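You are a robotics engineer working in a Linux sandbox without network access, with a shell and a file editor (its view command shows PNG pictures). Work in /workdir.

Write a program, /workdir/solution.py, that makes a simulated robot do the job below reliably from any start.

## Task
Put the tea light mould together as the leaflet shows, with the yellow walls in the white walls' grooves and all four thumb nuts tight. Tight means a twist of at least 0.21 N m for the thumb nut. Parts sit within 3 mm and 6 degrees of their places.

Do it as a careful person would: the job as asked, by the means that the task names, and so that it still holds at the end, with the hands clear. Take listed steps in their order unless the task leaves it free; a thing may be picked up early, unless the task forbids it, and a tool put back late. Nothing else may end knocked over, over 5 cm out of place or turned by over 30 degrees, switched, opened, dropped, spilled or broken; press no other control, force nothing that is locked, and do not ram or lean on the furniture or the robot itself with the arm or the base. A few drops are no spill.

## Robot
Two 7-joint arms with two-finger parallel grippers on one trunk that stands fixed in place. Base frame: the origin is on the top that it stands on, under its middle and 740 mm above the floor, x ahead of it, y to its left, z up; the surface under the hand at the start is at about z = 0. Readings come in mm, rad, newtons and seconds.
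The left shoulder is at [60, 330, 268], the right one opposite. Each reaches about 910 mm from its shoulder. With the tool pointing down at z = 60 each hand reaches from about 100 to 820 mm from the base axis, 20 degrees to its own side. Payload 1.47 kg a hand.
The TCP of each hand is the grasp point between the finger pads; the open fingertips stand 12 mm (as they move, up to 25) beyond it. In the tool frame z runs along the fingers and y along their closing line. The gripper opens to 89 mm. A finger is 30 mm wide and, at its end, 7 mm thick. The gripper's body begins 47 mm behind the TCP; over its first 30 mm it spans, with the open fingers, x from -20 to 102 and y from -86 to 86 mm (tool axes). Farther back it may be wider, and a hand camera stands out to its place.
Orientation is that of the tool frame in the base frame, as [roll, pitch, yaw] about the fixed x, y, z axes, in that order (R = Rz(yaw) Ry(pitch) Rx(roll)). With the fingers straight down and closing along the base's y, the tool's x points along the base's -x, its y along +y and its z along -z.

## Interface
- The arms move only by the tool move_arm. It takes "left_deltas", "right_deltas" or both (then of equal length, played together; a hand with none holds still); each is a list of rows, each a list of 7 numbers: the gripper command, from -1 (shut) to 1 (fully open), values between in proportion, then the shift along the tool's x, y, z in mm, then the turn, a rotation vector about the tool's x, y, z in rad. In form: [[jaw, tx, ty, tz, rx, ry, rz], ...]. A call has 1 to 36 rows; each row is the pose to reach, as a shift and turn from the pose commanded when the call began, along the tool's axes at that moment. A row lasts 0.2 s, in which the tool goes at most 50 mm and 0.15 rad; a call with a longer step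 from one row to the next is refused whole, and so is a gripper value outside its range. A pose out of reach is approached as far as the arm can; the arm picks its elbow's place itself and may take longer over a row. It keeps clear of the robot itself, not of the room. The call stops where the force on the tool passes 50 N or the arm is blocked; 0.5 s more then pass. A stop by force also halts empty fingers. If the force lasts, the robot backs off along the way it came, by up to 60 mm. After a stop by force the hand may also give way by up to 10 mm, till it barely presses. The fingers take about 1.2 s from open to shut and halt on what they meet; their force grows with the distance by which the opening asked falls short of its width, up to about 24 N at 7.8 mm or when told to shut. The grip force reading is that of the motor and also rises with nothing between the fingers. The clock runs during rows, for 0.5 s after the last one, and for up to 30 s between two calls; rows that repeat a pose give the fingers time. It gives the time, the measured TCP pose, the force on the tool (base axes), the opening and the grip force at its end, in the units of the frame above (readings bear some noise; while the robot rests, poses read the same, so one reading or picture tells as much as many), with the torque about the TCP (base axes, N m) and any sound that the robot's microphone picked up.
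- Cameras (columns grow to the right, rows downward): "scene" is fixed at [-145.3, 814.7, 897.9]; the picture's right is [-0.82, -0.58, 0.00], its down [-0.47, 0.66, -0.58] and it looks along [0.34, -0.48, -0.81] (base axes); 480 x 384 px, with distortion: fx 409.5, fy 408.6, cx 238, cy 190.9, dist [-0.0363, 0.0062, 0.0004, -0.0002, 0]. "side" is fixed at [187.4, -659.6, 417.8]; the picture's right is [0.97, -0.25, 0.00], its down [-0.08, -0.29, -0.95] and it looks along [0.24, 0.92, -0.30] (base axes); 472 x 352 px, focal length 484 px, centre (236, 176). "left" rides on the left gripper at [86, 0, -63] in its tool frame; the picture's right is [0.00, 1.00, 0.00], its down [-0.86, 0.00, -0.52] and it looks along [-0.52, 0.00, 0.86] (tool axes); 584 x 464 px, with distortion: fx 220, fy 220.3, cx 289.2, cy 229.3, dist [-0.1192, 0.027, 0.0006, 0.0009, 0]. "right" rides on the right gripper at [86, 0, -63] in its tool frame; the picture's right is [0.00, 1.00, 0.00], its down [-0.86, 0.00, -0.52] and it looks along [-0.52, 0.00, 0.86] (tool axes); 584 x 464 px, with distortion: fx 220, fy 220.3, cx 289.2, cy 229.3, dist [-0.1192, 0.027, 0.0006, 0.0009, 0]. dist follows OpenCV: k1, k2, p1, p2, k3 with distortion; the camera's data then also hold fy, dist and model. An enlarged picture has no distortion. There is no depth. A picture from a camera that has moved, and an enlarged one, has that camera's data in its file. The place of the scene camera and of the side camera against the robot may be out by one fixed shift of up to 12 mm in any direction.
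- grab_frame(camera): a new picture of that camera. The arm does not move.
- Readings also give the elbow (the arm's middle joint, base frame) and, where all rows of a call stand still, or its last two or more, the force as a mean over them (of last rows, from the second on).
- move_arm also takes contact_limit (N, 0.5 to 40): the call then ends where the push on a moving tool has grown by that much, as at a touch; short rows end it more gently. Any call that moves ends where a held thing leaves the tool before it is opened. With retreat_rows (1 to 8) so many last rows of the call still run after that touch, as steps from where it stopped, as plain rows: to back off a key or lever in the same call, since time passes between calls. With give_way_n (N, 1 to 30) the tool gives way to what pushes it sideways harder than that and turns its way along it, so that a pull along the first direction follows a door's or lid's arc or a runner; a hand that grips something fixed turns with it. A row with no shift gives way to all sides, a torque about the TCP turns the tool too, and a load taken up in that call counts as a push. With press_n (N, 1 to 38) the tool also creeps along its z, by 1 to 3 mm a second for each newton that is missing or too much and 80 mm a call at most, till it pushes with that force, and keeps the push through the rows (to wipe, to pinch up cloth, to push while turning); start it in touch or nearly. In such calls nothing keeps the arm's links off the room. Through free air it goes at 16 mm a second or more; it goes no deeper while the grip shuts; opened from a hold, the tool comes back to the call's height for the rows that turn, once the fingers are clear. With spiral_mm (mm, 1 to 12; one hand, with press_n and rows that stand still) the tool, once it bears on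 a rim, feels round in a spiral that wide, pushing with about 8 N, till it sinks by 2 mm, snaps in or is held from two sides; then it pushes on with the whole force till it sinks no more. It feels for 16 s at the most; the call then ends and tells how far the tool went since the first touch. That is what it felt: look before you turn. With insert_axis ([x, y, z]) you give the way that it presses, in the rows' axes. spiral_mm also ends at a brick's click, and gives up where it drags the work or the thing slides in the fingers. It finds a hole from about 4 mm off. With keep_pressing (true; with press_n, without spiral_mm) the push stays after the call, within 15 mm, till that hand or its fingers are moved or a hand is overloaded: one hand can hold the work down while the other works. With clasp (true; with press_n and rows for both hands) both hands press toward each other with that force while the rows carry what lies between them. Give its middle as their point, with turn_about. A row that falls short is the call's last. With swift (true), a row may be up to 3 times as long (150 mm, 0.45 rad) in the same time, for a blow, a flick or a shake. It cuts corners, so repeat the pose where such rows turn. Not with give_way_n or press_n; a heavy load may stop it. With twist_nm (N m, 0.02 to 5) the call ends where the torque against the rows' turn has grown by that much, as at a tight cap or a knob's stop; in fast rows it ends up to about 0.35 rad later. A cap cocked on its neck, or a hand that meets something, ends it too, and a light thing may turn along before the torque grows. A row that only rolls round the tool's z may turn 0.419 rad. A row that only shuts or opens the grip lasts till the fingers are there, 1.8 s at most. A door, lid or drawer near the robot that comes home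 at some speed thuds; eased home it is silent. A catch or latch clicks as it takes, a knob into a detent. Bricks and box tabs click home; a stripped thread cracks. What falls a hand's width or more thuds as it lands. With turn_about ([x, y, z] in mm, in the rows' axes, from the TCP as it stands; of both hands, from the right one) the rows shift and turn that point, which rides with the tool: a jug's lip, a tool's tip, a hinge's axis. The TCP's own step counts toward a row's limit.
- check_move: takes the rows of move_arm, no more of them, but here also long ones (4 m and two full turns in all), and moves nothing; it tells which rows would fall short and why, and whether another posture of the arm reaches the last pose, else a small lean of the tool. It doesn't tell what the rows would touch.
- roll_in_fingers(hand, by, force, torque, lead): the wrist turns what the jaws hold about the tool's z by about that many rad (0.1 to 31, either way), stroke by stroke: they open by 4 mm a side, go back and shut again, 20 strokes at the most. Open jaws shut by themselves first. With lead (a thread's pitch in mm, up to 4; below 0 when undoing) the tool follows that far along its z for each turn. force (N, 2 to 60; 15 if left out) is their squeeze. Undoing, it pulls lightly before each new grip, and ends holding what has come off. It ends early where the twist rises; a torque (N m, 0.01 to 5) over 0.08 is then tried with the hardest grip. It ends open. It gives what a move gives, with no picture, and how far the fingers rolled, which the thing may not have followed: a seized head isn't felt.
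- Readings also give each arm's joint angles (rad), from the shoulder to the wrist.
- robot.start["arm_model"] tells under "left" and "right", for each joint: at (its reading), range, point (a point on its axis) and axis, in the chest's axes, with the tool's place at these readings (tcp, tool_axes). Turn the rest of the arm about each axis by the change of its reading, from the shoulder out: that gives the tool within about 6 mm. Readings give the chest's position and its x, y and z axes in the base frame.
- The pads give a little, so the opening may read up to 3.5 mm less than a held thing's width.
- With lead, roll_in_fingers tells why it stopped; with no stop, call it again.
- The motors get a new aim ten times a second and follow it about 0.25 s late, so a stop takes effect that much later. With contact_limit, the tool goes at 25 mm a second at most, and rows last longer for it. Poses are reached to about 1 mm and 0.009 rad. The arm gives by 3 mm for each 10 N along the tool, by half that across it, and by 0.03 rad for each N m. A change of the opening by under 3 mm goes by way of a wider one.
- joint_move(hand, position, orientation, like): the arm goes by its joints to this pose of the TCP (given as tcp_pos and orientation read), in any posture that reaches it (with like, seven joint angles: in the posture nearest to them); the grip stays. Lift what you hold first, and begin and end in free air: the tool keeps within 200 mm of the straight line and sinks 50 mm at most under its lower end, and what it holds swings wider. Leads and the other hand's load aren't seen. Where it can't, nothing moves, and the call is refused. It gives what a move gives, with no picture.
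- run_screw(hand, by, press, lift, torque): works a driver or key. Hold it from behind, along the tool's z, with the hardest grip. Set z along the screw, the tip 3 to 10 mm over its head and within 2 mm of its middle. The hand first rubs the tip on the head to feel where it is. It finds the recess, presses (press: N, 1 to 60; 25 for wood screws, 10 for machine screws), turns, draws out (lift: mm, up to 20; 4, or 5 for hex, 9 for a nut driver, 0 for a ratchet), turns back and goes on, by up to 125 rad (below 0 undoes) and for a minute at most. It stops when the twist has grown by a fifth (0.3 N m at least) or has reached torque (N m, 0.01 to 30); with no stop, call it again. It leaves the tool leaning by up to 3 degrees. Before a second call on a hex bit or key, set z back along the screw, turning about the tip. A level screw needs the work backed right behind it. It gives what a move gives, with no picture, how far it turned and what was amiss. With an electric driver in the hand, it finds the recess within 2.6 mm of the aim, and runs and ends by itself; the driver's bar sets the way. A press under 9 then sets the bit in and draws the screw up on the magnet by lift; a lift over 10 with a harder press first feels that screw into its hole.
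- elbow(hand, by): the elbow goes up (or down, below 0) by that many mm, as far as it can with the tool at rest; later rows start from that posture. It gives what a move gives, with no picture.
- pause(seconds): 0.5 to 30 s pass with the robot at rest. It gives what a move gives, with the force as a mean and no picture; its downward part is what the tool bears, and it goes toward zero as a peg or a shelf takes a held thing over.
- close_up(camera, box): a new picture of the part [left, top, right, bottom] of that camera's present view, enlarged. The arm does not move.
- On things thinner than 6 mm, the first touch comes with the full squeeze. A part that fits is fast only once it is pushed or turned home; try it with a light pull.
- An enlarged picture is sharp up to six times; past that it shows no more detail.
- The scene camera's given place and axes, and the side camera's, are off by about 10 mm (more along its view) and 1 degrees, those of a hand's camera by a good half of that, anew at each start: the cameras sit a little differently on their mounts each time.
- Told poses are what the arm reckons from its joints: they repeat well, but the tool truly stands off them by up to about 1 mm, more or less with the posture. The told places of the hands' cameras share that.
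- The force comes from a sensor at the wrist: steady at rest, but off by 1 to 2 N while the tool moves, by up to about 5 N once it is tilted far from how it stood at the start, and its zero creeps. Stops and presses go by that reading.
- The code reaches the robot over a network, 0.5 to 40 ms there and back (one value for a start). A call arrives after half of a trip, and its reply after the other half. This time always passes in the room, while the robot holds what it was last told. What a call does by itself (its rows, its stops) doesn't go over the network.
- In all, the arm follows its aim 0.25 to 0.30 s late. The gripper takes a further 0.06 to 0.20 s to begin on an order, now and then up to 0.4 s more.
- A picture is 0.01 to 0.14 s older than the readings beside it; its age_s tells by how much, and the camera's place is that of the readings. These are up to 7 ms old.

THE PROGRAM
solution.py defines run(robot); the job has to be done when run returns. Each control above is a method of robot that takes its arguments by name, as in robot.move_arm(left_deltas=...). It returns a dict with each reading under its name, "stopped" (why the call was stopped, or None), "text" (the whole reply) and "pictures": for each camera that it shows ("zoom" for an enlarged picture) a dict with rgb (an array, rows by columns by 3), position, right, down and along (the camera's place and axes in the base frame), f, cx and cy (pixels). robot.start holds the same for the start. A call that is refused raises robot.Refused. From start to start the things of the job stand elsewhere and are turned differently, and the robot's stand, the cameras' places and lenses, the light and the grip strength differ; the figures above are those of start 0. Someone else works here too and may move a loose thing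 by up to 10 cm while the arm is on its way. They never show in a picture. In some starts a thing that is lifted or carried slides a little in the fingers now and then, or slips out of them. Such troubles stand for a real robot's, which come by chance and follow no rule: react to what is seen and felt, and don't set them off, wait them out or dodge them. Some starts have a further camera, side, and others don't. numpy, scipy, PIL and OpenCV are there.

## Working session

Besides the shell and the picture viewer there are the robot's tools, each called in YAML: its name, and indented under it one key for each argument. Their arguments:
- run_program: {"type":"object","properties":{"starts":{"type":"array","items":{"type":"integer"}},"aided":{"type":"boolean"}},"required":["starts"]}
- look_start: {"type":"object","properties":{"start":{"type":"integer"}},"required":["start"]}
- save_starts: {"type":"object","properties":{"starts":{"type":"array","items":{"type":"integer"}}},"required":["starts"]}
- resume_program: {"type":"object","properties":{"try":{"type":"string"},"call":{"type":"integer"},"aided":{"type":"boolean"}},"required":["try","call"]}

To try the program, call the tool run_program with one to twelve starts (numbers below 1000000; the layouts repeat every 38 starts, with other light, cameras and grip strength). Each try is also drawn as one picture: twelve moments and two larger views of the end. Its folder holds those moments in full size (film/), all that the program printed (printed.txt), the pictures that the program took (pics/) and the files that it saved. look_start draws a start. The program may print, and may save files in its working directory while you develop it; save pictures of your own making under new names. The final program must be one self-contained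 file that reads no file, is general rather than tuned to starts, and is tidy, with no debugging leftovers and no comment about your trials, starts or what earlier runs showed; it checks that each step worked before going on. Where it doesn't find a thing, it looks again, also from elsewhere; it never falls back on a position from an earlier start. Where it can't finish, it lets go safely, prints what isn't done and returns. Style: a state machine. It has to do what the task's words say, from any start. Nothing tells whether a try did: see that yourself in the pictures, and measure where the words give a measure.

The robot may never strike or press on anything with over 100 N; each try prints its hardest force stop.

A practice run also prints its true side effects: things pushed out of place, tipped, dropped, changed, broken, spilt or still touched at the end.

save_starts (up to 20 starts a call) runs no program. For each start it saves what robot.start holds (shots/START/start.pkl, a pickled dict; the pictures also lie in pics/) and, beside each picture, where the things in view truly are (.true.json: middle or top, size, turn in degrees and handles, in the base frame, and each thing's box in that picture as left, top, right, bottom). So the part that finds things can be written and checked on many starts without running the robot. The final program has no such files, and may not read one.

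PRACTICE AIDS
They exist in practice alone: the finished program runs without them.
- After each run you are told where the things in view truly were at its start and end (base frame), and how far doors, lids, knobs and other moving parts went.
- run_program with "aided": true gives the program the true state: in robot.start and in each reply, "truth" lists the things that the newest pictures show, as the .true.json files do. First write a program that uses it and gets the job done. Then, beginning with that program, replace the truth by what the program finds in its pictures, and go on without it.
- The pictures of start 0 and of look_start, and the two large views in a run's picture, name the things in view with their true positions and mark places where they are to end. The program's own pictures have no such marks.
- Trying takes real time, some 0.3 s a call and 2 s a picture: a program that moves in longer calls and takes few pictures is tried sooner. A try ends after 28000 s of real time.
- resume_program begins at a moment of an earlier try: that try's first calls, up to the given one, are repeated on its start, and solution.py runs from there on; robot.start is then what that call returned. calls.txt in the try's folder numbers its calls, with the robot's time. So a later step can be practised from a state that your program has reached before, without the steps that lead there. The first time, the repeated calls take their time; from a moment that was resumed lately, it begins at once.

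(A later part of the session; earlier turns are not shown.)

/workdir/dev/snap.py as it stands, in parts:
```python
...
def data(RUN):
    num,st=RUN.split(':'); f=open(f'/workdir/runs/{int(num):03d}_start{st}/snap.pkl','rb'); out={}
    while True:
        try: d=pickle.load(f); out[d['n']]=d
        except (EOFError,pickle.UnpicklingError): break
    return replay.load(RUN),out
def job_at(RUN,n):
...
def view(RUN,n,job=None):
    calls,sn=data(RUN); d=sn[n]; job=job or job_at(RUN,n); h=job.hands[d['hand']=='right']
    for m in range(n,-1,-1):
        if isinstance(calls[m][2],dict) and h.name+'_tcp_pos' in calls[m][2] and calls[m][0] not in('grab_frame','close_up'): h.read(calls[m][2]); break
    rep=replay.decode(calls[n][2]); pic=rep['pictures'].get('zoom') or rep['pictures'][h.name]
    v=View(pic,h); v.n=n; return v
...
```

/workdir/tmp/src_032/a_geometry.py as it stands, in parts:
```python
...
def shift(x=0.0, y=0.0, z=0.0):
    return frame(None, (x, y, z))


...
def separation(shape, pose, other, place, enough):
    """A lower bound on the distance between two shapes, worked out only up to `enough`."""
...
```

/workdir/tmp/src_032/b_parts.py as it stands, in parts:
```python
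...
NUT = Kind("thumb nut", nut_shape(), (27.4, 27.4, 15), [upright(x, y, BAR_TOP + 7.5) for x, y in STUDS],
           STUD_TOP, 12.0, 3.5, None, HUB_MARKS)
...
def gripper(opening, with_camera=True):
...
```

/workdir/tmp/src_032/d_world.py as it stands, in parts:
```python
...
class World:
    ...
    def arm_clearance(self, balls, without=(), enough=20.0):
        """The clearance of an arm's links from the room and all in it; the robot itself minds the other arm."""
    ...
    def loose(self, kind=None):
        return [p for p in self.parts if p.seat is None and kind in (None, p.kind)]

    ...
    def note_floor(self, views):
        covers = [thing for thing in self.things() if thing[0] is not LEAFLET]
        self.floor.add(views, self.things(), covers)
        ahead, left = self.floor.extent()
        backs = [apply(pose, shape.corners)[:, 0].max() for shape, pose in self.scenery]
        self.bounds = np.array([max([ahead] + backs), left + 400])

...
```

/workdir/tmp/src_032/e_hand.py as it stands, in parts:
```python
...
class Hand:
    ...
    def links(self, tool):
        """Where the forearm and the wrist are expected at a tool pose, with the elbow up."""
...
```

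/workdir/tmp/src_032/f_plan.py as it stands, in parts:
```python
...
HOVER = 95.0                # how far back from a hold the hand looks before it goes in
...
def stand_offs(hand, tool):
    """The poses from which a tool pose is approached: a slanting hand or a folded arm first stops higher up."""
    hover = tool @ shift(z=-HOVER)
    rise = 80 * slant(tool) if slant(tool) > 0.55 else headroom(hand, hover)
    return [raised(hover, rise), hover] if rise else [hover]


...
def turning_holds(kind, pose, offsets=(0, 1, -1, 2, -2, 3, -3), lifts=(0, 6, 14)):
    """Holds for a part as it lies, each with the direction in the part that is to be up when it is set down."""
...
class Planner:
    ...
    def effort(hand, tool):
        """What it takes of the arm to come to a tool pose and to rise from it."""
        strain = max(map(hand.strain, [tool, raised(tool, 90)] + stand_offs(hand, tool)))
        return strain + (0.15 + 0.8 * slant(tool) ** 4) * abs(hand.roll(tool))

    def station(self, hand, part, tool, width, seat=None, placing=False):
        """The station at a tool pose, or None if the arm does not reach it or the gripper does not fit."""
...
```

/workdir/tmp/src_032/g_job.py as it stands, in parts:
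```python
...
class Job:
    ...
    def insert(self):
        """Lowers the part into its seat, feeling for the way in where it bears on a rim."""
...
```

run_program:
  starts: [42,45,48,49,51,52,56,57,59,62,126,136]

```text
start 42: the program ran to its end; ended at 557 s after 382 calls; force stops 0; side effects: none; picture: runs/032_start42/film.png
truly, at the start (base frame, mm): mould plate middle [331.0, 273.0, 39.0], turned -90.0 degrees; mould core middle [174.0, 320.0, 10.0], turned -21.0 degrees; long mould wall middle [335.0, 433.0, 20.0], turned 177.0 degrees; short mould wall middle [255.0, 603.0, 20.0], turned 48.0 degrees; clamp bar middle [213.0, 23.0, 16.0], turned -71.0 degrees; mould core middle [436.0, 94.0, 10.0], turned 52.0 degrees; long mould wall middle [159.0, 543.0, 20.0], turned -4.0 degrees; short mould wall middle [443.0, 348.0, 20.0], turned 152.0 degrees; clamp bar middle [236.0, -47.0, 16.0], turned -71.0 degrees; thumb nut middle [321.0, 101.0, 8.0], turned 43.0 degrees; thumb nut middle [475.0, 10.0, 8.0], turned -33.0 degrees; thumb nut middle [241.0, 92.0, 8.0], turned -33.0 degrees; thumb nut middle [197.0, 174.0, 8.0], turned 104.0 degrees; mould leaflet middle [621.0, 277.0, 133.0], turned -90.0 degrees; clamp bar rest middle [224.0, -12.0, 6.0], turned -71.0 degrees; resin clock face middle [336.0, -250.0, 46.0], turned -65.0 degrees
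truly, at the end (base frame, mm): mould plate middle [328.0, 273.0, 39.0], turned -92.0 degrees; mould core middle [329.0, 307.0, 30.0], turned -23.0 degrees; long mould wall middle [366.0, 271.0, 40.0], turned 88.0 degrees; short mould wall middle [325.0, 196.0, 40.0], turned -92.0 degrees; clamp bar middle [325.0, 182.0, 64.0], turned -92.0 degrees; mould core middle [326.0, 239.0, 30.0], turned 64.0 degrees; long mould wall middle [289.0, 273.0, 40.0], turned -92.0 degrees; short mould wall middle [330.0, 349.0, 40.0], turned 88.0 degrees; clamp bar middle [330.0, 364.0, 64.0], turned -92.0 degrees; thumb nut middle [363.0, 180.0, 81.0], turned 94.0 degrees; thumb nut middle [369.0, 364.0, 81.0], turned 27.0 degrees; thumb nut middle [287.0, 182.0, 81.0], turned 10.0 degrees; thumb nut middle [293.0, 366.0, 81.0], turned -174.0 degrees; stud holder middle [346.0, -683.0, 6.0], turned -90.0 degrees; clock movement middle [270.0, -805.0, 27.0], turned -90.0 degrees
Setback in insert: the arm was stopped in row 1 (left hand): the held thing left the tool; the commanded pose is now the measured one
The mould is put together and all four nuts are tight.

start 45: the program ran to its end; ended at 613 s after 427 calls; force stops 0; side effects: none; picture: runs/032_start45/film.png
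truly, at the start (base frame, mm): mould plate middle [336.0, 30.0, 39.0], turned -87.0 degrees; mould core middle [214.0, -95.0, 10.0], turned 63.0 degrees; long mould wall middle [380.0, 251.0, 20.0], turned 174.0 degrees; short mould wall middle [207.0, 48.0, 20.0], turned 107.0 degrees; clamp bar middle [284.0, -220.0, 16.0], turned -95.0 degrees; mould core middle [455.0, 15.0, 10.0], turned 66.0 degrees; long mould wall middle [343.0, 374.0, 20.0], turned -1.0 degrees; short mould wall middle [178.0, 236.0, 20.0], turned -101.0 degrees; clamp bar middle [278.0, -294.0, 16.0], turned -95.0 degrees; thumb nut middle [464.0, -288.0, 8.0], turned -166.0 degrees; thumb nut middle [474.0, 115.0, 8.0], turned -67.0 degrees; thumb nut middle [128.0, -151.0, 8.0], turned 143.0 degrees; thumb nut middle [471.0, -75.0, 8.0], turned 170.0 degrees; mould leaflet middle [628.0, 74.0, 133.0], turned -89.0 degrees; clamp bar rest middle [281.0, -257.0, 6.0], turned -95.0 degrees
truly, at the end (base frame, mm): mould plate middle [335.0, 30.0, 39.0], turned -86.0 degrees; mould core middle [333.0, 64.0, 30.0], turned 81.0 degrees; long mould wall middle [374.0, 32.0, 40.0], turned 93.0 degrees; short mould wall middle [329.0, 106.0, 40.0], turned 93.0 degrees; clamp bar middle [340.0, -61.0, 64.0], turned -87.0 degrees; mould core middle [337.0, -4.0, 30.0], turned 46.0 degrees; long mould wall middle [297.0, 27.0, 40.0], turned -86.0 degrees; short mould wall middle [340.0, -47.0, 40.0], turned -87.0 degrees; clamp bar middle [329.0, 122.0, 64.0], turned -87.0 degrees; thumb nut middle [303.0, -64.0, 81.0], turned -96.0 degrees; thumb nut middle [367.0, 124.0, 81.0], turned -47.0 degrees; thumb nut middle [291.0, 120.0, 80.0], turned -169.0 degrees; thumb nut middle [378.0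, -59.0, 81.0], turned 158.0 degrees; resin clock face middle [336.0, -450.0, 46.0], turned -65.0 degrees; clock face block middle [336.0, -450.0, 20.0], turned -90.0 degrees
Setback in carry: the arm was stopped in row 8 (left hand): the held thing left the tool; the commanded pose is now the measured one
The mould is put together and all four nuts are tight.

start 48: the program ran to its end; ended at 591 s after 393 calls; force stops 0; side effects: none; picture: runs/032_start48/film.png
truly, at the start (base frame, mm): mould plate middle [315.0, 89.0, 39.0], turned -90.0 degrees; mould core middle [179.0, 34.0, 10.0], turned -121.0 degrees; long mould wall middle [478.0, 318.0, 20.0], turned 100.0 degrees; short mould wall middle [184.0, 248.0, 20.0], turned 137.0 degrees; clamp bar middle [263.0, -215.0, 16.0], turned -110.0 degrees; mould core middle [417.0, -126.0, 10.0], turned -67.0 degrees; long mould wall middle [215.0, 431.0, 20.0], turned -5.0 degrees; short mould wall middle [319.0, 311.0, 20.0], turned -16.0 degrees; clamp bar middle [237.0, -284.0, 16.0], turned -110.0 degrees; thumb nut middle [373.0, -231.0, 8.0], turned -33.0 degrees; thumb nut middle [446.0, -255.0, 8.0], turned 171.0 degrees; thumb nut middle [439.0, -10.0, 8.0], turned 76.0 degrees; thumb nut middle [240.0, -114.0, 8.0], turned 42.0 degrees; mould leaflet middle [629.0, 78.0, 133.0], turned -89.0 degrees; clamp bar rest middle [250.0, -249.0, 6.0], turned -110.0 degrees
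truly, at the end (base frame, mm): mould plate middle [313.0, 88.0, 39.0], turned -90.0 degrees; mould core middle [313.0, 55.0, 30.0], turned -107.0 degrees; long mould wall middle [351.0, 88.0, 40.0], turned 90.0 degrees; short mould wall middle [313.0, 12.0, 40.0], turned 89.0 degrees; clamp bar middle [313.0, -3.0, 64.0], turned -91.0 degrees; mould core middle [313.0, 123.0, 30.0], turned -67.0 degrees; long mould wall middle [275.0, 88.0, 40.0], turned -90.0 degrees; short mould wall middle [313.0, 165.0, 40.0], turned -91.0 degrees; clamp bar middle [314.0, 181.0, 64.0], turned -91.0 degrees; thumb nut middle [352.0, 180.0, 80.0], turned 27.0 degrees; thumb nut middle [276.0, 181.0, 81.0], turned -111.0 degrees; thumb nut middle [351.0, -4.0, 80.0], turned 84.0 degrees; thumb nut middle [275.0, -3.0, 80.0], turned 69.0 degrees; resin clock face middle [336.0, -450.0, 46.0], turned -65.0 degrees
The mould is put together and all four nuts are tight.

start 49: the program ran to its end; ended at 648 s after 445 calls; force stops 0; side effects: none; picture: runs/032_start49/film.png
truly, at the start (base frame, mm): mould plate middle [372.0, 80.0, 39.0], turned -90.0 degrees; mould core middle [445.0, -154.0, 10.0], turned -32.0 degrees; long mould wall middle [408.0, 413.0, 20.0], turned 180.0 degrees; short mould wall middle [224.0, 172.0, 20.0], turned -87.0 degrees; clamp bar middle [259.0, -209.0, 16.0], turned -101.0 degrees; mould core middle [171.0, -2.0, 10.0], turned -75.0 degrees; long mould wall middle [272.0, 326.0, 20.0], turned 1.0 degrees; short mould wall middle [432.0, 359.0, 20.0], turned 61.0 degrees; clamp bar middle [244.0, -282.0, 16.0], turned -101.0 degrees; thumb nut middle [454.0, -88.0, 8.0], turned 144.0 degrees; thumb nut middle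 [96.0, -14.0, 8.0], turned 92.0 degrees; thumb nut middle [384.0, -178.0, 8.0], turned 1.0 degrees; thumb nut middle [286.0, -80.0, 8.0], turned -177.0 degrees; mould leaflet middle [619.0, 70.0, 133.0], turned -87.0 degrees; clamp bar rest middle [252.0, -245.0, 6.0], turned -101.0 degrees
truly, at the end (base frame, mm): mould plate middle [370.0, 80.0, 39.0], turned -91.0 degrees; mould core middle [371.0, 114.0, 30.0], turned -34.0 degrees; long mould wall middle [409.0, 79.0, 40.0], turned 89.0 degrees; short mould wall middle [368.0, 3.0, 40.0], turned -91.0 degrees; clamp bar middle [369.0, -12.0, 64.0], turned -91.0 degrees; mould core middle [369.0, 46.0, 30.0], turned -61.0 degrees; long mould wall middle [332.0, 81.0, 40.0], turned -91.0 degrees; short mould wall middle [371.0, 156.0, 40.0], turned 88.0 degrees; clamp bar middle [372.0, 171.0, 64.0], turned 89.0 degrees; thumb nut middle [407.0, -13.0, 81.0], turned 169.0 degrees; thumb nut middle [410.0, 171.0, 81.0], turned 142.0 degrees; thumb nut middle [334.0, 172.0, 81.0], turned 52.0 degrees; thumb nut middle [331.0, -12.0, 80.0], turned -156.0 degrees; resin clock face middle [336.0, -450.0, 46.0], turned -65.0 degrees
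Setback in carry: the arm was stopped in row 7 (left hand): the held thing left the tool; the commanded pose is now the measured one
The mould is put together and all four nuts are tight.

start 51: the program ran to its end; ended at 575 s after 447 calls; force stops 0; side effects: none; picture: runs/032_start51/film.png
truly, at the start (base frame, mm): mould plate middle [337.0, 119.0, 39.0], turned -87.0 degrees; mould core middle [266.0, -71.0, 10.0], turned -64.0 degrees; long mould wall middle [186.0, 293.0, 20.0], turned -95.0 degrees; short mould wall middle [268.0, 313.0, 20.0], turned -58.0 degrees; clamp bar middle [314.0, -193.0, 16.0], turned -58.0 degrees; mould core middle [188.0, -35.0, 10.0], turned -19.0 degrees; long mould wall middle [470.0, 227.0, 20.0], turned -90.0 degrees; short mould wall middle [372.0, 409.0, 20.0], turned -113.0 degrees; clamp bar middle [353.0, -256.0, 16.0], turned -58.0 degrees; thumb nut middle [411.0, -57.0, 8.0], turned 35.0 degrees; thumb nut middle [136.0, -169.0, 8.0], turned 134.0 degrees; thumb nut middle [332.0, -51.0, 8.0], turned -118.0 degrees; thumb nut middle [184.0, 96.0, 8.0], turned -3.0 degrees; mould leaflet middle [627.0, 41.0, 133.0], turned -89.0 degrees; clamp bar rest middle [333.0, -224.0, 6.0], turned -58.0 degrees
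truly, at the end (base frame, mm): mould plate middle [336.0, 119.0, 39.0], turned -87.0 degrees; mould core middle [338.0, 85.0, 30.0], turned -46.0 degrees; long mould wall middle [374.0, 121.0, 40.0], turned 93.0 degrees; short mould wall middle [341.0, 42.0, 40.0], turned -87.0 degrees; clamp bar middle [341.0, 28.0, 64.0], turned -87.0 degrees; mould core middle [335.0, 153.0, 30.0], turned -1.0 degrees; long mould wall middle [298.0, 116.0, 40.0], turned -87.0 degrees; short mould wall middle [331.0, 195.0, 40.0], turned -87.0 degrees; clamp bar middle [331.0, 211.0, 64.0], turned -87.0 degrees; thumb nut middle [379.0, 29.0, 80.0], turned 52.0 degrees; thumb nut middle [369.0, 213.0, 81.0], turned 146.0 degrees; thumb nut middle [304.0, 25.0, 80.0], turned -107.0 degrees; thumb nut middle [293.0, 209.0, 81.0], turned 56.0 degrees; resin clock face middle [336.0, -450.0, 46.0], turned -65.0 degrees; clock face block middle [336.0, -450.0, 20.0], turned -90.0 degrees
The mould is put together and all four nuts are tight.

start 52: the program ran to its end; ended at 607 s after 395 calls; force stops 0; side effects: none; picture: runs/032_start52/film.png
truly, at the start (base frame, mm): mould plate middle [353.0, 120.0, 39.0], turned 174.0 degrees; mould core middle [174.0, 34.0, 10.0], turned -22.0 degrees; long mould wall middle [325.0, 247.0, 20.0], turned -179.0 degrees; short mould wall middle [230.0, 370.0, 20.0], turned -65.0 degrees; clamp bar middle [281.0, -231.0, 16.0], turned -98.0 degrees; mould core middle [451.0, -224.0, 10.0], turned -166.0 degrees; long mould wall middle [277.0, 298.0, 20.0], turned -1.0 degrees; short mould wall middle [319.0, 410.0, 20.0], turned 173.0 degrees; clamp bar middle [271.0, -304.0, 16.0], turned -98.0 degrees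; thumb nut middle [443.0, -92.0, 8.0], turned -32.0 degrees; thumb nut middle [159.0, -43.0, 8.0], turned -164.0 degrees; thumb nut middle [549.0, -339.0, 8.0], turned 8.0 degrees; thumb nut middle [167.0, -99.0, 8.0], turned 56.0 degrees; mould leaflet middle [630.0, 65.0, 133.0], turned -90.0 degrees; clamp bar rest middle [276.0, -268.0, 6.0], turned -98.0 degrees
truly, at the end (base frame, mm): mould plate middle [352.0, 119.0, 39.0], turned 174.0 degrees; mould core middle [319.0, 122.0, 30.0], turned 16.0 degrees; long mould wall middle [357.0, 156.0, 40.0], turned 174.0 degrees; short mould wall middle [429.0, 110.0, 40.0], turned 174.0 degrees; clamp bar middle [261.0, 129.0, 64.0], turned -6.0 degrees; mould core middle [385.0, 114.0, 30.0], turned -156.0 degrees; long mould wall middle [349.0, 80.0, 40.0], turned -6.0 degrees; short mould wall middle [277.0, 126.0, 40.0], turned -6.0 degrees; clamp bar middle [444.0, 108.0, 64.0], turned -6.0 degrees; thumb nut middle [439.0, 71.0, 81.0], turned 2.0 degrees; thumb nut middle [256.0, 91.0, 81.0], turned -125.0 degrees; thumb nut middle [448.0, 146.0, 81.0], turned 90.0 degrees; thumb nut middle [265.0, 167.0, 80.0], turned 109.0 degrees; resin clock face middle [336.0, -450.0, 46.0], turned -65.0 degrees
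The mould is put together and all four nuts are tight.

start 56: the program ran to its end; ended at 607 s after 422 calls; force stops 0; side effects: none; picture: runs/032_start56/film.png
truly, at the start (base frame, mm): mould plate middle [331.0, 65.0, 39.0], turned -90.0 degrees; mould core middle [211.0, 5.0, 10.0], turned -128.0 degrees; long mould wall middle [324.0, 225.0, 20.0], turned -178.0 degrees; short mould wall middle [355.0, 380.0, 20.0], turned 116.0 degrees; clamp bar middle [230.0, -195.0, 16.0], turned -117.0 degrees; mould core middle [407.0, -178.0, 10.0], turned -28.0 degrees; long mould wall middle [380.0, 300.0, 20.0], turned 10.0 degrees; short mould wall middle [216.0, 350.0, 20.0], turned 110.0 degrees; clamp bar middle [197.0, -261.0, 16.0], turned -117.0 degrees; thumb nut middle [315.0, -101.0, 8.0], turned -85.0 degrees; thumb nut middle [432.0, -96.0, 8.0], turned 7.0 degrees; thumb nut middle [419.0, -337.0, 8.0], turned -55.0 degrees; thumb nut middle [457.0, -1.0, 8.0], turned -85.0 degrees; mould leaflet middle [630.0, 65.0, 133.0], turned -90.0 degrees; clamp bar rest middle [214.0, -228.0, 6.0], turned -117.0 degrees; resin clock face middle [336.0, -450.0, 46.0], turned -65.0 degrees
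truly, at the end (base frame, mm): mould plate middle [330.0, 66.0, 39.0], turned -90.0 degrees; mould core middle [330.0, 31.0, 30.0], turned -99.0 degrees; long mould wall middle [368.0, 65.0, 40.0], turned 90.0 degrees; short mould wall middle [329.0, 141.0, 40.0], turned 90.0 degrees; clamp bar middle [330.0, -26.0, 64.0], turned -90.0 degrees; mould core middle [330.0, 100.0, 30.0], turned -28.0 degrees; long mould wall middle [291.0, 65.0, 40.0], turned -90.0 degrees; short mould wall middle [329.0, -12.0, 40.0], turned 90.0 degrees; clamp bar middle [330.0, 157.0, 64.0], turned 90.0 degrees; thumb nut middle [291.0, -26.0, 81.0], turned -67.0 degrees; thumb nut middle [367.0, -27.0, 81.0], turned 36.0 degrees; thumb nut middle [292.0, 158.0, 80.0], turned -13.0 degrees; thumb nut middle [368.0, 157.0, 81.0], turned -54.0 degrees; resin clock face middle [336.0, -450.0, 46.0], turned -65.0 degrees
Setback in approach: the arm cannot get there
The mould is put together and all four nuts are tight.

start 57: the program ran to its end; ended at 634 s after 427 calls; force stops 0; side effects: none; picture: runs/032_start57/film.png
truly, at the start (base frame, mm): mould plate middle [337.0, 30.0, 39.0], turned -89.0 degrees; mould core middle [200.0, 58.0, 10.0], turned 59.0 degrees; long mould wall middle [213.0, 243.0, 20.0], turned 19.0 degrees; short mould wall middle [410.0, 220.0, 20.0], turned -37.0 degrees; clamp bar middle [326.0, -160.0, 16.0], turned -109.0 degrees; mould core middle [447.0, -228.0, 10.0], turned 110.0 degrees; long mould wall middle [457.0, 388.0, 20.0], turned -179.0 degrees; short mould wall middle [180.0, 378.0, 20.0], turned 110.0 degrees; clamp bar middle [303.0, -231.0, 16.0], turned -109.0 degrees; thumb nut middle [327.0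, -321.0, 8.0], turned 55.0 degrees; thumb nut middle [180.0, -90.0, 8.0], turned 123.0 degrees; thumb nut middle [538.0, -346.0, 8.0], turned -136.0 degrees; thumb nut middle [441.0, -152.0, 8.0], turned -58.0 degrees; clamp bar rest middle [315.0, -196.0, 6.0], turned -109.0 degrees; mould leaflet middle [614.0, 66.0, 133.0], turned -90.0 degrees; resin clock face middle [336.0, -450.0, 46.0], turned -65.0 degrees
truly, at the end (base frame, mm): mould plate middle [336.0, 30.0, 39.0], turned -89.0 degrees; mould core middle [336.0, 63.0, 30.0], turned 57.0 degrees; long mould wall middle [298.0, 30.0, 40.0], turned -89.0 degrees; short mould wall middle [335.0, 106.0, 40.0], turned -89.0 degrees; clamp bar middle [337.0, -62.0, 64.0], turned -89.0 degrees; mould core middle [337.0, -4.0, 30.0], turned 156.0 degrees; long mould wall middle [375.0, 30.0, 40.0], turned 91.0 degrees; short mould wall middle [337.0, -46.0, 40.0], turned 91.0 degrees; clamp bar middle [336.0, 122.0, 64.0], turned -89.0 degrees; thumb nut middle [297.0, 121.0, 81.0], turned 53.0 degrees; thumb nut middle [299.0, -63.0, 81.0], turned 159.0 degrees; thumb nut middle [373.0, 122.0, 80.0], turned -62.0 degrees; thumb nut middle [375.0, -62.0, 81.0], turned -24.0 degrees; resin clock face middle [336.0, -450.0, 46.0], turned -65.0 degrees
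Setback in grasp: the mould core is no longer between the fingers
The mould is put together and all four nuts are tight.

start 59: the program ran to its end; ended at 645 s after 434 calls; force stops 0; side effects: none; picture: runs/032_start59/film.png
truly, at the start (base frame, mm): mould plate middle [377.0, 97.0, 39.0], turned -98.0 degrees; mould core middle [95.0, -96.0, 10.0], turned 157.0 degrees; long mould wall middle [473.0, 439.0, 20.0], turned -173.0 degrees; short mould wall middle [214.0, 146.0, 20.0], turned -36.0 degrees; clamp bar middle [292.0, -176.0, 16.0], turned -102.0 degrees; mould core middle [387.0, -90.0, 10.0], turned -78.0 degrees; long mould wall middle [274.0, 338.0, 20.0], turned 157.0 degrees; short mould wall middle [132.0, 73.0, 20.0], turned -21.0 degrees; clamp bar middle [276.0, -249.0, 16.0], turned -102.0 degrees; thumb nut middle [232.0, 77.0, 8.0], turned 120.0 degrees; thumb nut middle [451.0, -285.0, 8.0], turned 56.0 degrees; thumb nut middle [464.0, -115.0, 8.0], turned -63.0 degrees; thumb nut middle [219.0, -34.0, 8.0], turned 2.0 degrees; mould leaflet middle [623.0, 85.0, 133.0], turned -90.0 degrees; clamp bar rest middle [284.0, -212.0, 6.0], turned -102.0 degrees
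truly, at the end (base frame, mm): mould plate middle [377.0, 98.0, 39.0], turned -98.0 degrees; mould core middle [383.0, 131.0, 30.0], turned -177.0 degrees; long mould wall middle [416.0, 93.0, 40.0], turned 81.0 degrees; short mould wall middle [365.0, 23.0, 40.0], turned -98.0 degrees; clamp bar middle [365.0, 7.0, 64.0], turned -98.0 degrees; mould core middle [372.0, 64.0, 30.0], turned -56.0 degrees; long mould wall middle [339.0, 104.0, 40.0], turned -98.0 degrees; short mould wall middle [388.0, 173.0, 40.0], turned -98.0 degrees; clamp bar middle [391.0, 189.0, 64.0], turned -98.0 degrees; thumb nut middle [353.0, 194.0, 81.0], turned 175.0 degrees; thumb nut middle [428.0, 183.0, 81.0], turned 135.0 degrees; thumb nut middle [401.0, 1.0, 81.0], turned -45.0 degrees; thumb nut middle [326.0, 12.0, 80.0], turned 1.0 degrees; resin clock face middle [336.0, -450.0, 46.0], turned -65.0 degrees
Setback in grasp: the mould core is no longer between the fingers
The mould is put together and all four nuts are tight.

start 62: the program ran to its end; ended at 513 s after 366 calls; force stops 0; side effects: none; picture: runs/032_start62/film.png
truly, at the start (base frame, mm): mould plate middle [237.0, 144.0, 39.0], turned -130.0 degrees; mould core middle [435.0, -22.0, 10.0], turned 99.0 degrees; long mould wall middle [123.0, 428.0, 20.0], turned -3.0 degrees; short mould wall middle [371.0, 460.0, 20.0], turned 84.0 degrees; clamp bar middle [261.0, -126.0, 16.0], turned -127.0 degrees; mould core middle [386.0, -119.0, 10.0], turned -58.0 degrees; long mould wall middle [307.0, 349.0, 20.0], turned 16.0 degrees; short mould wall middle [524.0, 414.0, 20.0], turned -92.0 degrees; clamp bar middle [216.0, -185.0, 16.0], turned -127.0 degrees; thumb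 nut middle [431.0, 186.0, 8.0], turned -46.0 degrees; thumb nut middle [366.0, -200.0, 8.0], turned -106.0 degrees; thumb nut middle [133.0, -81.0, 8.0], turned -48.0 degrees; thumb nut middle [198.0, -46.0, 8.0], turned 79.0 degrees; mould leaflet middle [580.0, 115.0, 133.0], turned -90.0 degrees; clamp bar rest middle [238.0, -155.0, 6.0], turned -127.0 degrees
truly, at the end (base frame, mm): mould plate middle [237.0, 145.0, 39.0], turned -130.0 degrees; mould core middle [258.0, 171.0, 30.0], turned 120.0 degrees; long mould wall middle [207.0, 169.0, 40.0], turned -130.0 degrees; short mould wall middle [188.0, 85.0, 40.0], turned 50.0 degrees; clamp bar middle [178.0, 74.0, 64.0], turned -129.0 degrees; mould core middle [215.0, 119.0, 30.0], turned -53.0 degrees; long mould wall middle [266.0, 119.0, 40.0], turned 51.0 degrees; short mould wall middle [286.0, 203.0, 40.0], turned -130.0 degrees; clamp bar middle [296.0, 215.0, 64.0], turned -130.0 degrees; thumb nut middle [325.0, 191.0, 81.0], turned -24.0 degrees; thumb nut middle [149.0, 98.0, 80.0], turned -100.0 degrees; thumb nut middle [266.0, 240.0, 81.0], turned 15.0 degrees; thumb nut middle [208.0, 49.0, 81.0], turned 103.0 degrees; resin clock face middle [286.0, -400.0, 46.0], turned -65.0 degrees; stud holder middle [296.0, -833.0, 6.0], turned -90.0 degrees
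The mould is put together and all four nuts are tight.

start 126: the program ran to its end; ended at 591 s after 406 calls; force stops 0; side effects: none; picture: runs/032_start126/film.png
truly, at the start (base frame, mm): mould plate middle [236.0, 426.0, 39.0], turned -86.0 degrees; mould core middle [372.0, 453.0, 10.0], turned 75.0 degrees; long mould wall middle [315.0, 592.0, 20.0], turned -176.0 degrees; short mould wall middle [42.0, 497.0, 20.0], turned -164.0 degrees; clamp bar middle [141.0, 221.0, 16.0], turned -113.0 degrees; mould core middle [297.0, 199.0, 10.0], turned -105.0 degrees; long mould wall middle [136.0, 682.0, 20.0], turned 16.0 degrees; short mould wall middle [333.0, 721.0, 20.0], turned 132.0 degrees; clamp bar middle [112.0, 153.0, 16.0], turned -113.0 degrees; thumb nut middle [397.0, -31.0, 8.0], turned -110.0 degrees; thumb nut middle [353.0, 385.0, 8.0], turned 43.0 degrees; thumb nut middle [321.0, 262.0, 8.0], turned -113.0 degrees; thumb nut middle [409.0, 302.0, 8.0], turned 166.0 degrees; resin clock face middle [286.0, -100.0, 46.0], turned -65.0 degrees; clock face block middle [286.0, -100.0, 20.0], turned -90.0 degrees; mould leaflet middle [549.0, 389.0, 133.0], turned -90.0 degrees
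truly, at the end (base frame, mm): mould plate middle [236.0, 426.0, 39.0], turned -86.0 degrees; mould core middle [233.0, 460.0, 30.0], turned 79.0 degrees; long mould wall middle [275.0, 428.0, 40.0], turned 94.0 degrees; short mould wall middle [243.0, 350.0, 40.0], turned 94.0 degrees; clamp bar middle [230.0, 518.0, 64.0], turned -86.0 degrees; mould core middle [239.0, 392.0, 30.0], turned -72.0 degrees; long mould wall middle [198.0, 423.0, 40.0], turned -86.0 degrees; short mould wall middle [230.0, 502.0, 40.0], turned 94.0 degrees; clamp bar middle [243.0, 334.0, 64.0], turned -86.0 degrees; thumb nut middle [205.0, 331.0, 80.0], turned -107.0 degrees; thumb nut middle [267.0, 520.0, 81.0], turned 88.0 degrees; thumb nut middle [281.0, 337.0, 80.0], turned -79.0 degrees; thumb nut middle [192.0, 515.0, 81.0], turned -67.0 degrees; clock movement middle [220.0, -655.0, 27.0], turned -90.0 degrees; stud holder middle [296.0, -533.0, 6.0], turned -90.0 degrees; clock hand holder middle [371.0, -655.0, 10.0], turned -90.0 degrees
Setback in carry: the arm was stopped in row 1 (left hand): the held thing left the tool; the commanded pose is now the measured one
The mould is put together and all four nuts are tight.

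start 136: the program ran to its end; ended at 768 s after 539 calls; force stops 0; side effects: none; picture: runs/032_start136/film.png
truly, at the start (base frame, mm): mould plate middle [247.0, 6.0, 39.0], turned -85.0 degrees; mould core middle [64.0, -117.0, 10.0], turned -86.0 degrees; long mould wall middle [294.0, 254.0, 20.0], turned -171.0 degrees; short mould wall middle [338.0, 185.0, 20.0], turned 85.0 degrees; clamp bar middle [302.0, -247.0, 16.0], turned -81.0 degrees; mould core middle [399.0, 61.0, 10.0], turned 22.0 degrees; long mould wall middle [486.0, 337.0, 20.0], turned 15.0 degrees; short mould wall middle [440.0, 183.0, 20.0], turned 24.0 degrees; clamp bar middle [313.0, -320.0, 16.0], turned -81.0 degrees; thumb nut middle [155.0, -213.0, 8.0], turned -132.0 degrees; thumb nut middle [327.0, -170.0, 8.0], turned -175.0 degrees; thumb nut middle [146.0, -379.0, 8.0], turned 60.0 degrees; thumb nut middle [535.0, -275.0, 8.0], turned 6.0 degrees; clamp bar rest middle [307.0, -284.0, 6.0], turned -81.0 degrees; mould leaflet middle [576.0, 5.0, 133.0], turned -91.0 degrees; resin clock face middle [286.0, -500.0, 46.0], turned -65.0 degrees
truly, at the end (base frame, mm): mould plate middle [246.0, 6.0, 39.0], turned -85.0 degrees; mould core middle [249.0, -28.0, 30.0], turned 24.0 degrees; long mould wall middle [284.0, 9.0, 40.0], turned 95.0 degrees; short mould wall middle [239.0, 82.0, 40.0], turned 95.0 degrees; clamp bar middle [253.0, -85.0, 64.0], turned -86.0 degrees; mould core middle [244.0, 40.0, 30.0], turned -3.0 degrees; long mould wall middle [208.0, 3.0, 40.0], turned -85.0 degrees; short mould wall middle [251.0, -70.0, 40.0], turned 95.0 degrees; clamp bar middle [238.0, 98.0, 64.0], turned -85.0 degrees; thumb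 nut middle [277.0, 101.0, 80.0], turned -175.0 degrees; thumb nut middle [292.0, -83.0, 81.0], turned -152.0 degrees; thumb nut middle [146.0, -379.0, 8.0], turned 60.0 degrees; thumb nut middle [216.0, -89.0, 81.0], turned 120.0 degrees; resin clock face middle [286.0, -500.0, 46.0], turned -65.0 degrees; clock face block middle [286.0, -500.0, 20.0], turned -90.0 degrees
Not done: 1 x thumb nut not in place
```

```bash
cd /workdir; python3 dev/tr.py 032:136 330 | cut -c1-220; for s in 42 56 57 59; do echo == $s; python3 dev/tr.py 032:$s | grep -B2 -A4 EXC | cut -c1-260; done
```

```text
n330 t463 cpu8.0 choose left N(155,-212,8) -> None [305. 259.  30.] cost 4.1 lean -0.39 open 43
n354 t502 cpu2.3 choose left N(300,260,7) -> 2 [277. 101.  97.] cost 1.2 lean -0.00 open 43
n376 t522 cpu0.0 insert -> tighten h 5.9
n383 t553 cpu15.4 choose -> rethink
n395 t574 cpu0.0 rethink -> survey
n395 t574 cpu2.1 survey -> choose C#0(243,41,30) C#1(248,-27,30) L#0(284,10,40) L#1(208,4,40) S#0(240,84,40) S#1(252,-70,40) B#1(253,-85,64) B#0(238,99,64) N#1T(291,-82,82) N#3T(215,-88,82) N#2T(276,102,81) N(146,-379,8)
n411 t588 cpu0.8 search -> choose  missing [0, 0, 0, 0, 0] scenery 3 rest 1
n430 t616 cpu15.8 choose -> rethink
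n443 t639 cpu0.0 rethink -> survey
n443 t639 cpu2.1 survey -> choose  missing [0, 0, 0, 0, 0] scenery 3 rest 1
n459 t653 cpu0.8 search -> choose  missing [0, 0, 0, 0, 0] scenery 3 rest 1
n478 t680 cpu16.3 choose -> rethink
n489 t701 cpu0.0 rethink -> survey
n489 t701 cpu2.1 survey -> choose  missing [0, 0, 0, 0, 0] scenery 3 rest 1
n505 t715 cpu0.9 search -> choose  missing [0, 0, 0, 0, 0] scenery 3 rest 1
n524 t742 cpu16.2 choose -> rethink
n539 t768 cpu0.0 rethink -> finish
n539 t768 cpu0.0 finish -> None
== 42
n214 t251 cpu0.0 insert -> release h -0.1
n218 t257 cpu0.2 choose left B(236,-47,16) -> 0 [330. 366.  86.] cost 3.8 lean 0.00 open 52
n240 t278 cpu0.0 insert -> EXC Setback('the arm was stopped in row 1 (left hand): the held thing left the tool; the commanded pose is now the measured one') h 21.0
n243 t282 cpu6.7 search -> choose C#1(331,239,29) C#0(331,307,29) L#1(293,273,40) L#0(369,273,40) S#1(331,196,40) S#0(331,350,40) B#1(331,181,64) B#0(331,365,64) missing [0, 0, 0, 0, 0] scenery 3 rest 1
n260 t301 cpu10.8 choose left N(241,92,8) -> 3 [293. 181.  96.] cost 1.2 lean 0.00 open 43
n282 t340 cpu0.0 insert -> tighten h 6.0
n290 t388 cpu6.5 choose left N(321,101,8) -> 1 [364. 181.  96.] cost 1.2 lean 0.00 open 43
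== 56
n216 t243 cpu0.0 insert -> release h 0.5
n220 t249 cpu0.3 choose right B(196,-261,16) -> 0 [330. 157.  89.] cost 13.1 lean -0.25 open 52
n225 t255 cpu2.4 approach -> EXC Setback('the arm cannot get there')
n252 t293 cpu1.4 search -> choose C#0(330,99,30) C#1(330,31,29) L#1(292,65,40) L#0(368,65,40) S#1(330,-12,40) S#0(330,142,40) B#1(330,-27,64) missing [0, 0, 0, 0, 0] scenery 3 rest 1
n269 t311 cpu0.4 choose right B(196,-261,16) -> 0 [325. 157.  90.] cost 11.5 lean 0.50 open 52
n294 t337 cpu0.0 insert -> release h 0.9
n298 t343 cpu16.2 choose left N(315,-101,8) -> 3 [292. -27.  96.] cost 1.2 lean 0.00 open 43
== 57
n0 t0 cpu15.6 survey -> choose C(447,-229,10) C(201,58,10) L(214,243,20) L(458,388,20) S(410,219,20) S(180,378,20) B(326,-161,16) B(303,-231,16) N(538,-347,8) N(442,-152,8) N(181,-90,8) N(327,-321,8) missing [0, 0, 0, 0, 0] scenery 3 rest 1
n36 t46 cpu3.0 choose left C(201,58,10) -> 1 [337.  -4.  47.] cost 0.7 lean 0.00 open 56
n45 t70 cpu0.0 grasp -> EXC Setback('the C is no longer between the fingers')
n49 t74 cpu5.0 search -> choose C(215,121,10) missing [0, 0, 0, 0, 0] scenery 3 rest 1
n66 t93 cpu2.6 choose left C(215,121,10) -> 0 [337.  64.  48.] cost 0.7 lean -0.00 open 56
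n89 t122 cpu0.0 insert -> release h 0.4
n93 t127 cpu1.3 choose right C(447,-229,10) -> 1 [338.  -4.  47.] cost 3.8 lean 0.00 open 56
== 59
n58 t82 cpu0.0 insert -> release h 0.4
n62 t88 cpu1.4 choose right C(95,-95,10) -> 0 [382. 131.  47.] cost 3.9 lean 0.00 open 56
n93 t128 cpu0.1 grasp -> EXC Setback('the C is no longer between the fingers')
n97 t132 cpu5.0 search -> choose C#1(372,64,29) C(73,-168,10) missing [0, 0, 0, 0, 0] scenery 3 rest 1
n117 t161 cpu3.7 choose right C(73,-168,10) -> 0 [383. 130.  50.] cost 6.0 lean -0.25 open 56
n141 t197 cpu0.0 insert -> release h 0.3
n146 t204 cpu1.0 choose left L(473,439,20) -> 0 [415.  91.  66.] cost 3.4 lean 0.00 open 36
```

```bash
cd /workdir && python3 dev/replay.py 032:136 383 396 | cut -c1-220; cat > tmp/p136.py <<'E'
import sys,time; sys.path.insert(0,'dev')
from snap import *
RUN='032:136'; j=job_at(RUN,383); w=j.world; P=j.planner
calls,sn=data(RUN)
w.note_floor([view(RUN,n) for n in sorted(sn)[:8]])
nut=w.loose(NUT)[0]; print(nut.pose[:3,3],[(p[:3,3]) for s,p in w.scenery],w.rest[0][1][:3,3])
R=j.hands[1]
for hold,up in turning_holds(NUT,nut.pose):
    tool=nut.pose@hold.tool
    if up[2]>.9 and P.effort(R,tool)<9.5 and tool[2,3]<31:
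        poses=[tool,tool@shift(z=-HOVER),tool@shift(z=-.3*HOVER)]+stand_offs(R,tool)[:-1]
        rooms=[[round(min(separation(gripper(o),p,*th,8.0) for p in poses),1) for th in (w.base_zones[1],w.scenery[-1],w.rest[0])] for o in (31,37)]
        if min(rooms[0])>-2.5:
            s=P.station(R,nut,tool,hold.width)
            print(tool[:3,3].round(),tool[:3,2],round(hold.price,1),round(P.effort(R,tool),1),rooms,s and (round(s.cost,1),s.opening),round(w.arm_clearance(np.vstack([R.links(p) for p in poses[:2]]),[nut],40),1))
E
python3 tmp/p136.py | awk '!s[$1$2$3$4$5$6$7]++' | head -40
```

```text
383 close_up
385 move_ l 17  t572 [189.6, 620.8, 380.0] w 42.7 F [-0.1, 0.5, 0.4] T [-0.08, -0.01, 0.0] 
386 move_ r 1  t573 [189.5, -619.9, 380.4] w 33.6 F [-0.1, 0.2, -0.6] T [-0.04, -0.01, -0.02] 
387 check_move right hand would fall short: row 14 (row 14: the arm would meet the robot's body; short by 104.0 mm and 0.0 rad; another posture of the arm reaches the last pose)
388 check_move right hand would fall short: row 14 (row 14: the arm would meet the robot's body; short by 105.0 mm and 0.0 rad; another posture of the arm reaches the last pose)
389 check_move right hand would fall short: row 14 (row 14: the arm would meet the robot's body; short by 104.0 mm and 0.0 rad; another posture of the arm reaches the last pose)
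390 check_move right hand would fall short: row 14 (row 14: the arm would meet the robot's body; short by 105.0 mm and 0.0 rad; another posture of the arm reaches the last pose)
391 move_ l 1  t574 [189.7, 620.3, 379.9] w 32.9 F [0.1, 0.2, 0.3] T [-0.02, 0.03, -0.01] 
392 check_move left hand would fall short: row 14 (row 14: the arm would meet the robot's body; short by 104.0 mm and 0.0 rad; another posture of the arm reaches the last pose)
393 check_move left hand would fall short: row 14 (row 14: the arm would meet the robot's body; short by 104.0 mm and 0.0 rad; another posture of the arm reaches the last pose)
394 check_move left hand would fall short: row 14 (row 14: the arm would meet the robot's body; short by 104.0 mm and 0.0 rad; another posture of the arm reaches the last pose)
395 check_move left hand would fall short: row 14 (row 14: the arm would meet the robot's body; short by 104.0 mm and 0.0 rad; another posture of the arm reaches the last pose)
[ 145.86 -378.94    7.5 ] [array([481.18,   7.51,   0.  ]), array([ 485.77, -768.35,    0.  ]), array([ 286.65, -499.48,    0.  ])] [ 307.54 -283.25    0.  ]
[ 158. -376.   30.] [-0.37 -0.1  -0.92] 6.3 8.0 [[np.float64(-1.1), np.float64(5.8), 8.0], [np.float64(-2.8), np.float64(5.2), 8.0]] None 40.0
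[ 160. -375.   30.] [-0.48 -0.13 -0.87] 7.5 9.4 [[np.float64(-1.3), np.float64(3.1), 8.0], [np.float64(-3.0), np.float64(1.9), 8.0]] None 40.0
[ 161. -375.   30.] [-0.37 -0.1  -0.92] 8.3 7.1 [[np.float64(1.6), np.float64(4.7), 8.0], [np.float64(-0.1), np.float64(3.8), 8.0]] (np.float64(15.0), np.float64(33.4)) 40.0
[ 162. -379.   30.] [-0.61 -0.   -0.79] 9.4 9.1 [[np.float64(2.5), np.float64(-2.3), 8.0], [np.float64(1.6), np.float64(-2.3), 8.0]] None 40.0
[ 161. -375.   30.] [-0.59 -0.16 -0.79] 9.4 7.1 [[np.float64(-1.3), np.float64(-0.5), 8.0], [np.float64(-2.9), np.float64(-0.7), 8.0]] None 40.0
[ 163. -374.   30.] [-0.48 -0.13 -0.87] 10.7 8.9 [[np.float64(1.4), np.float64(2.1), 8.0], [np.float64(-0.2), np.float64(1.5), 8.0]] None 40.0
[ 163. -369.   27.] [-0.75 -0.43 -0.5 ] 11.7 4.2 [[np.float64(-2.2), np.float64(0.3), 8.0], [np.float64(-4.4), np.float64(-2.7), 8.0]] None 40.0
[ 164. -369.   25.] [-0.8  -0.46 -0.38] 11.9 4.4 [[np.float64(-1.5), np.float64(0.3), 8.0], [np.float64(-3.6), np.float64(-2.7), 8.0]] None 40.0
[ 164. -369.   27.] [-0.8  -0.46 -0.38] 15.2 4.4 [[np.float64(-1.5), np.float64(0.3), 8.0], [np.float64(-3.6), np.float64(-2.7), 8.0]] None 40.0
[ 139. -403.   16.] [ 0.26  0.97 -0.  ] 18.7 5.4 [[np.float64(-2.1), np.float64(7.1), 8.0], [np.float64(-4.7), np.float64(7.1), 8.0]] None 34.0
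[ 139. -403.   22.] [ 0.26  0.97 -0.  ] 21.8 5.4 [[np.float64(-2.1), np.float64(7.1), 8.0], [np.float64(-4.7), np.float64(7.1), 8.0]] None 39.0
```

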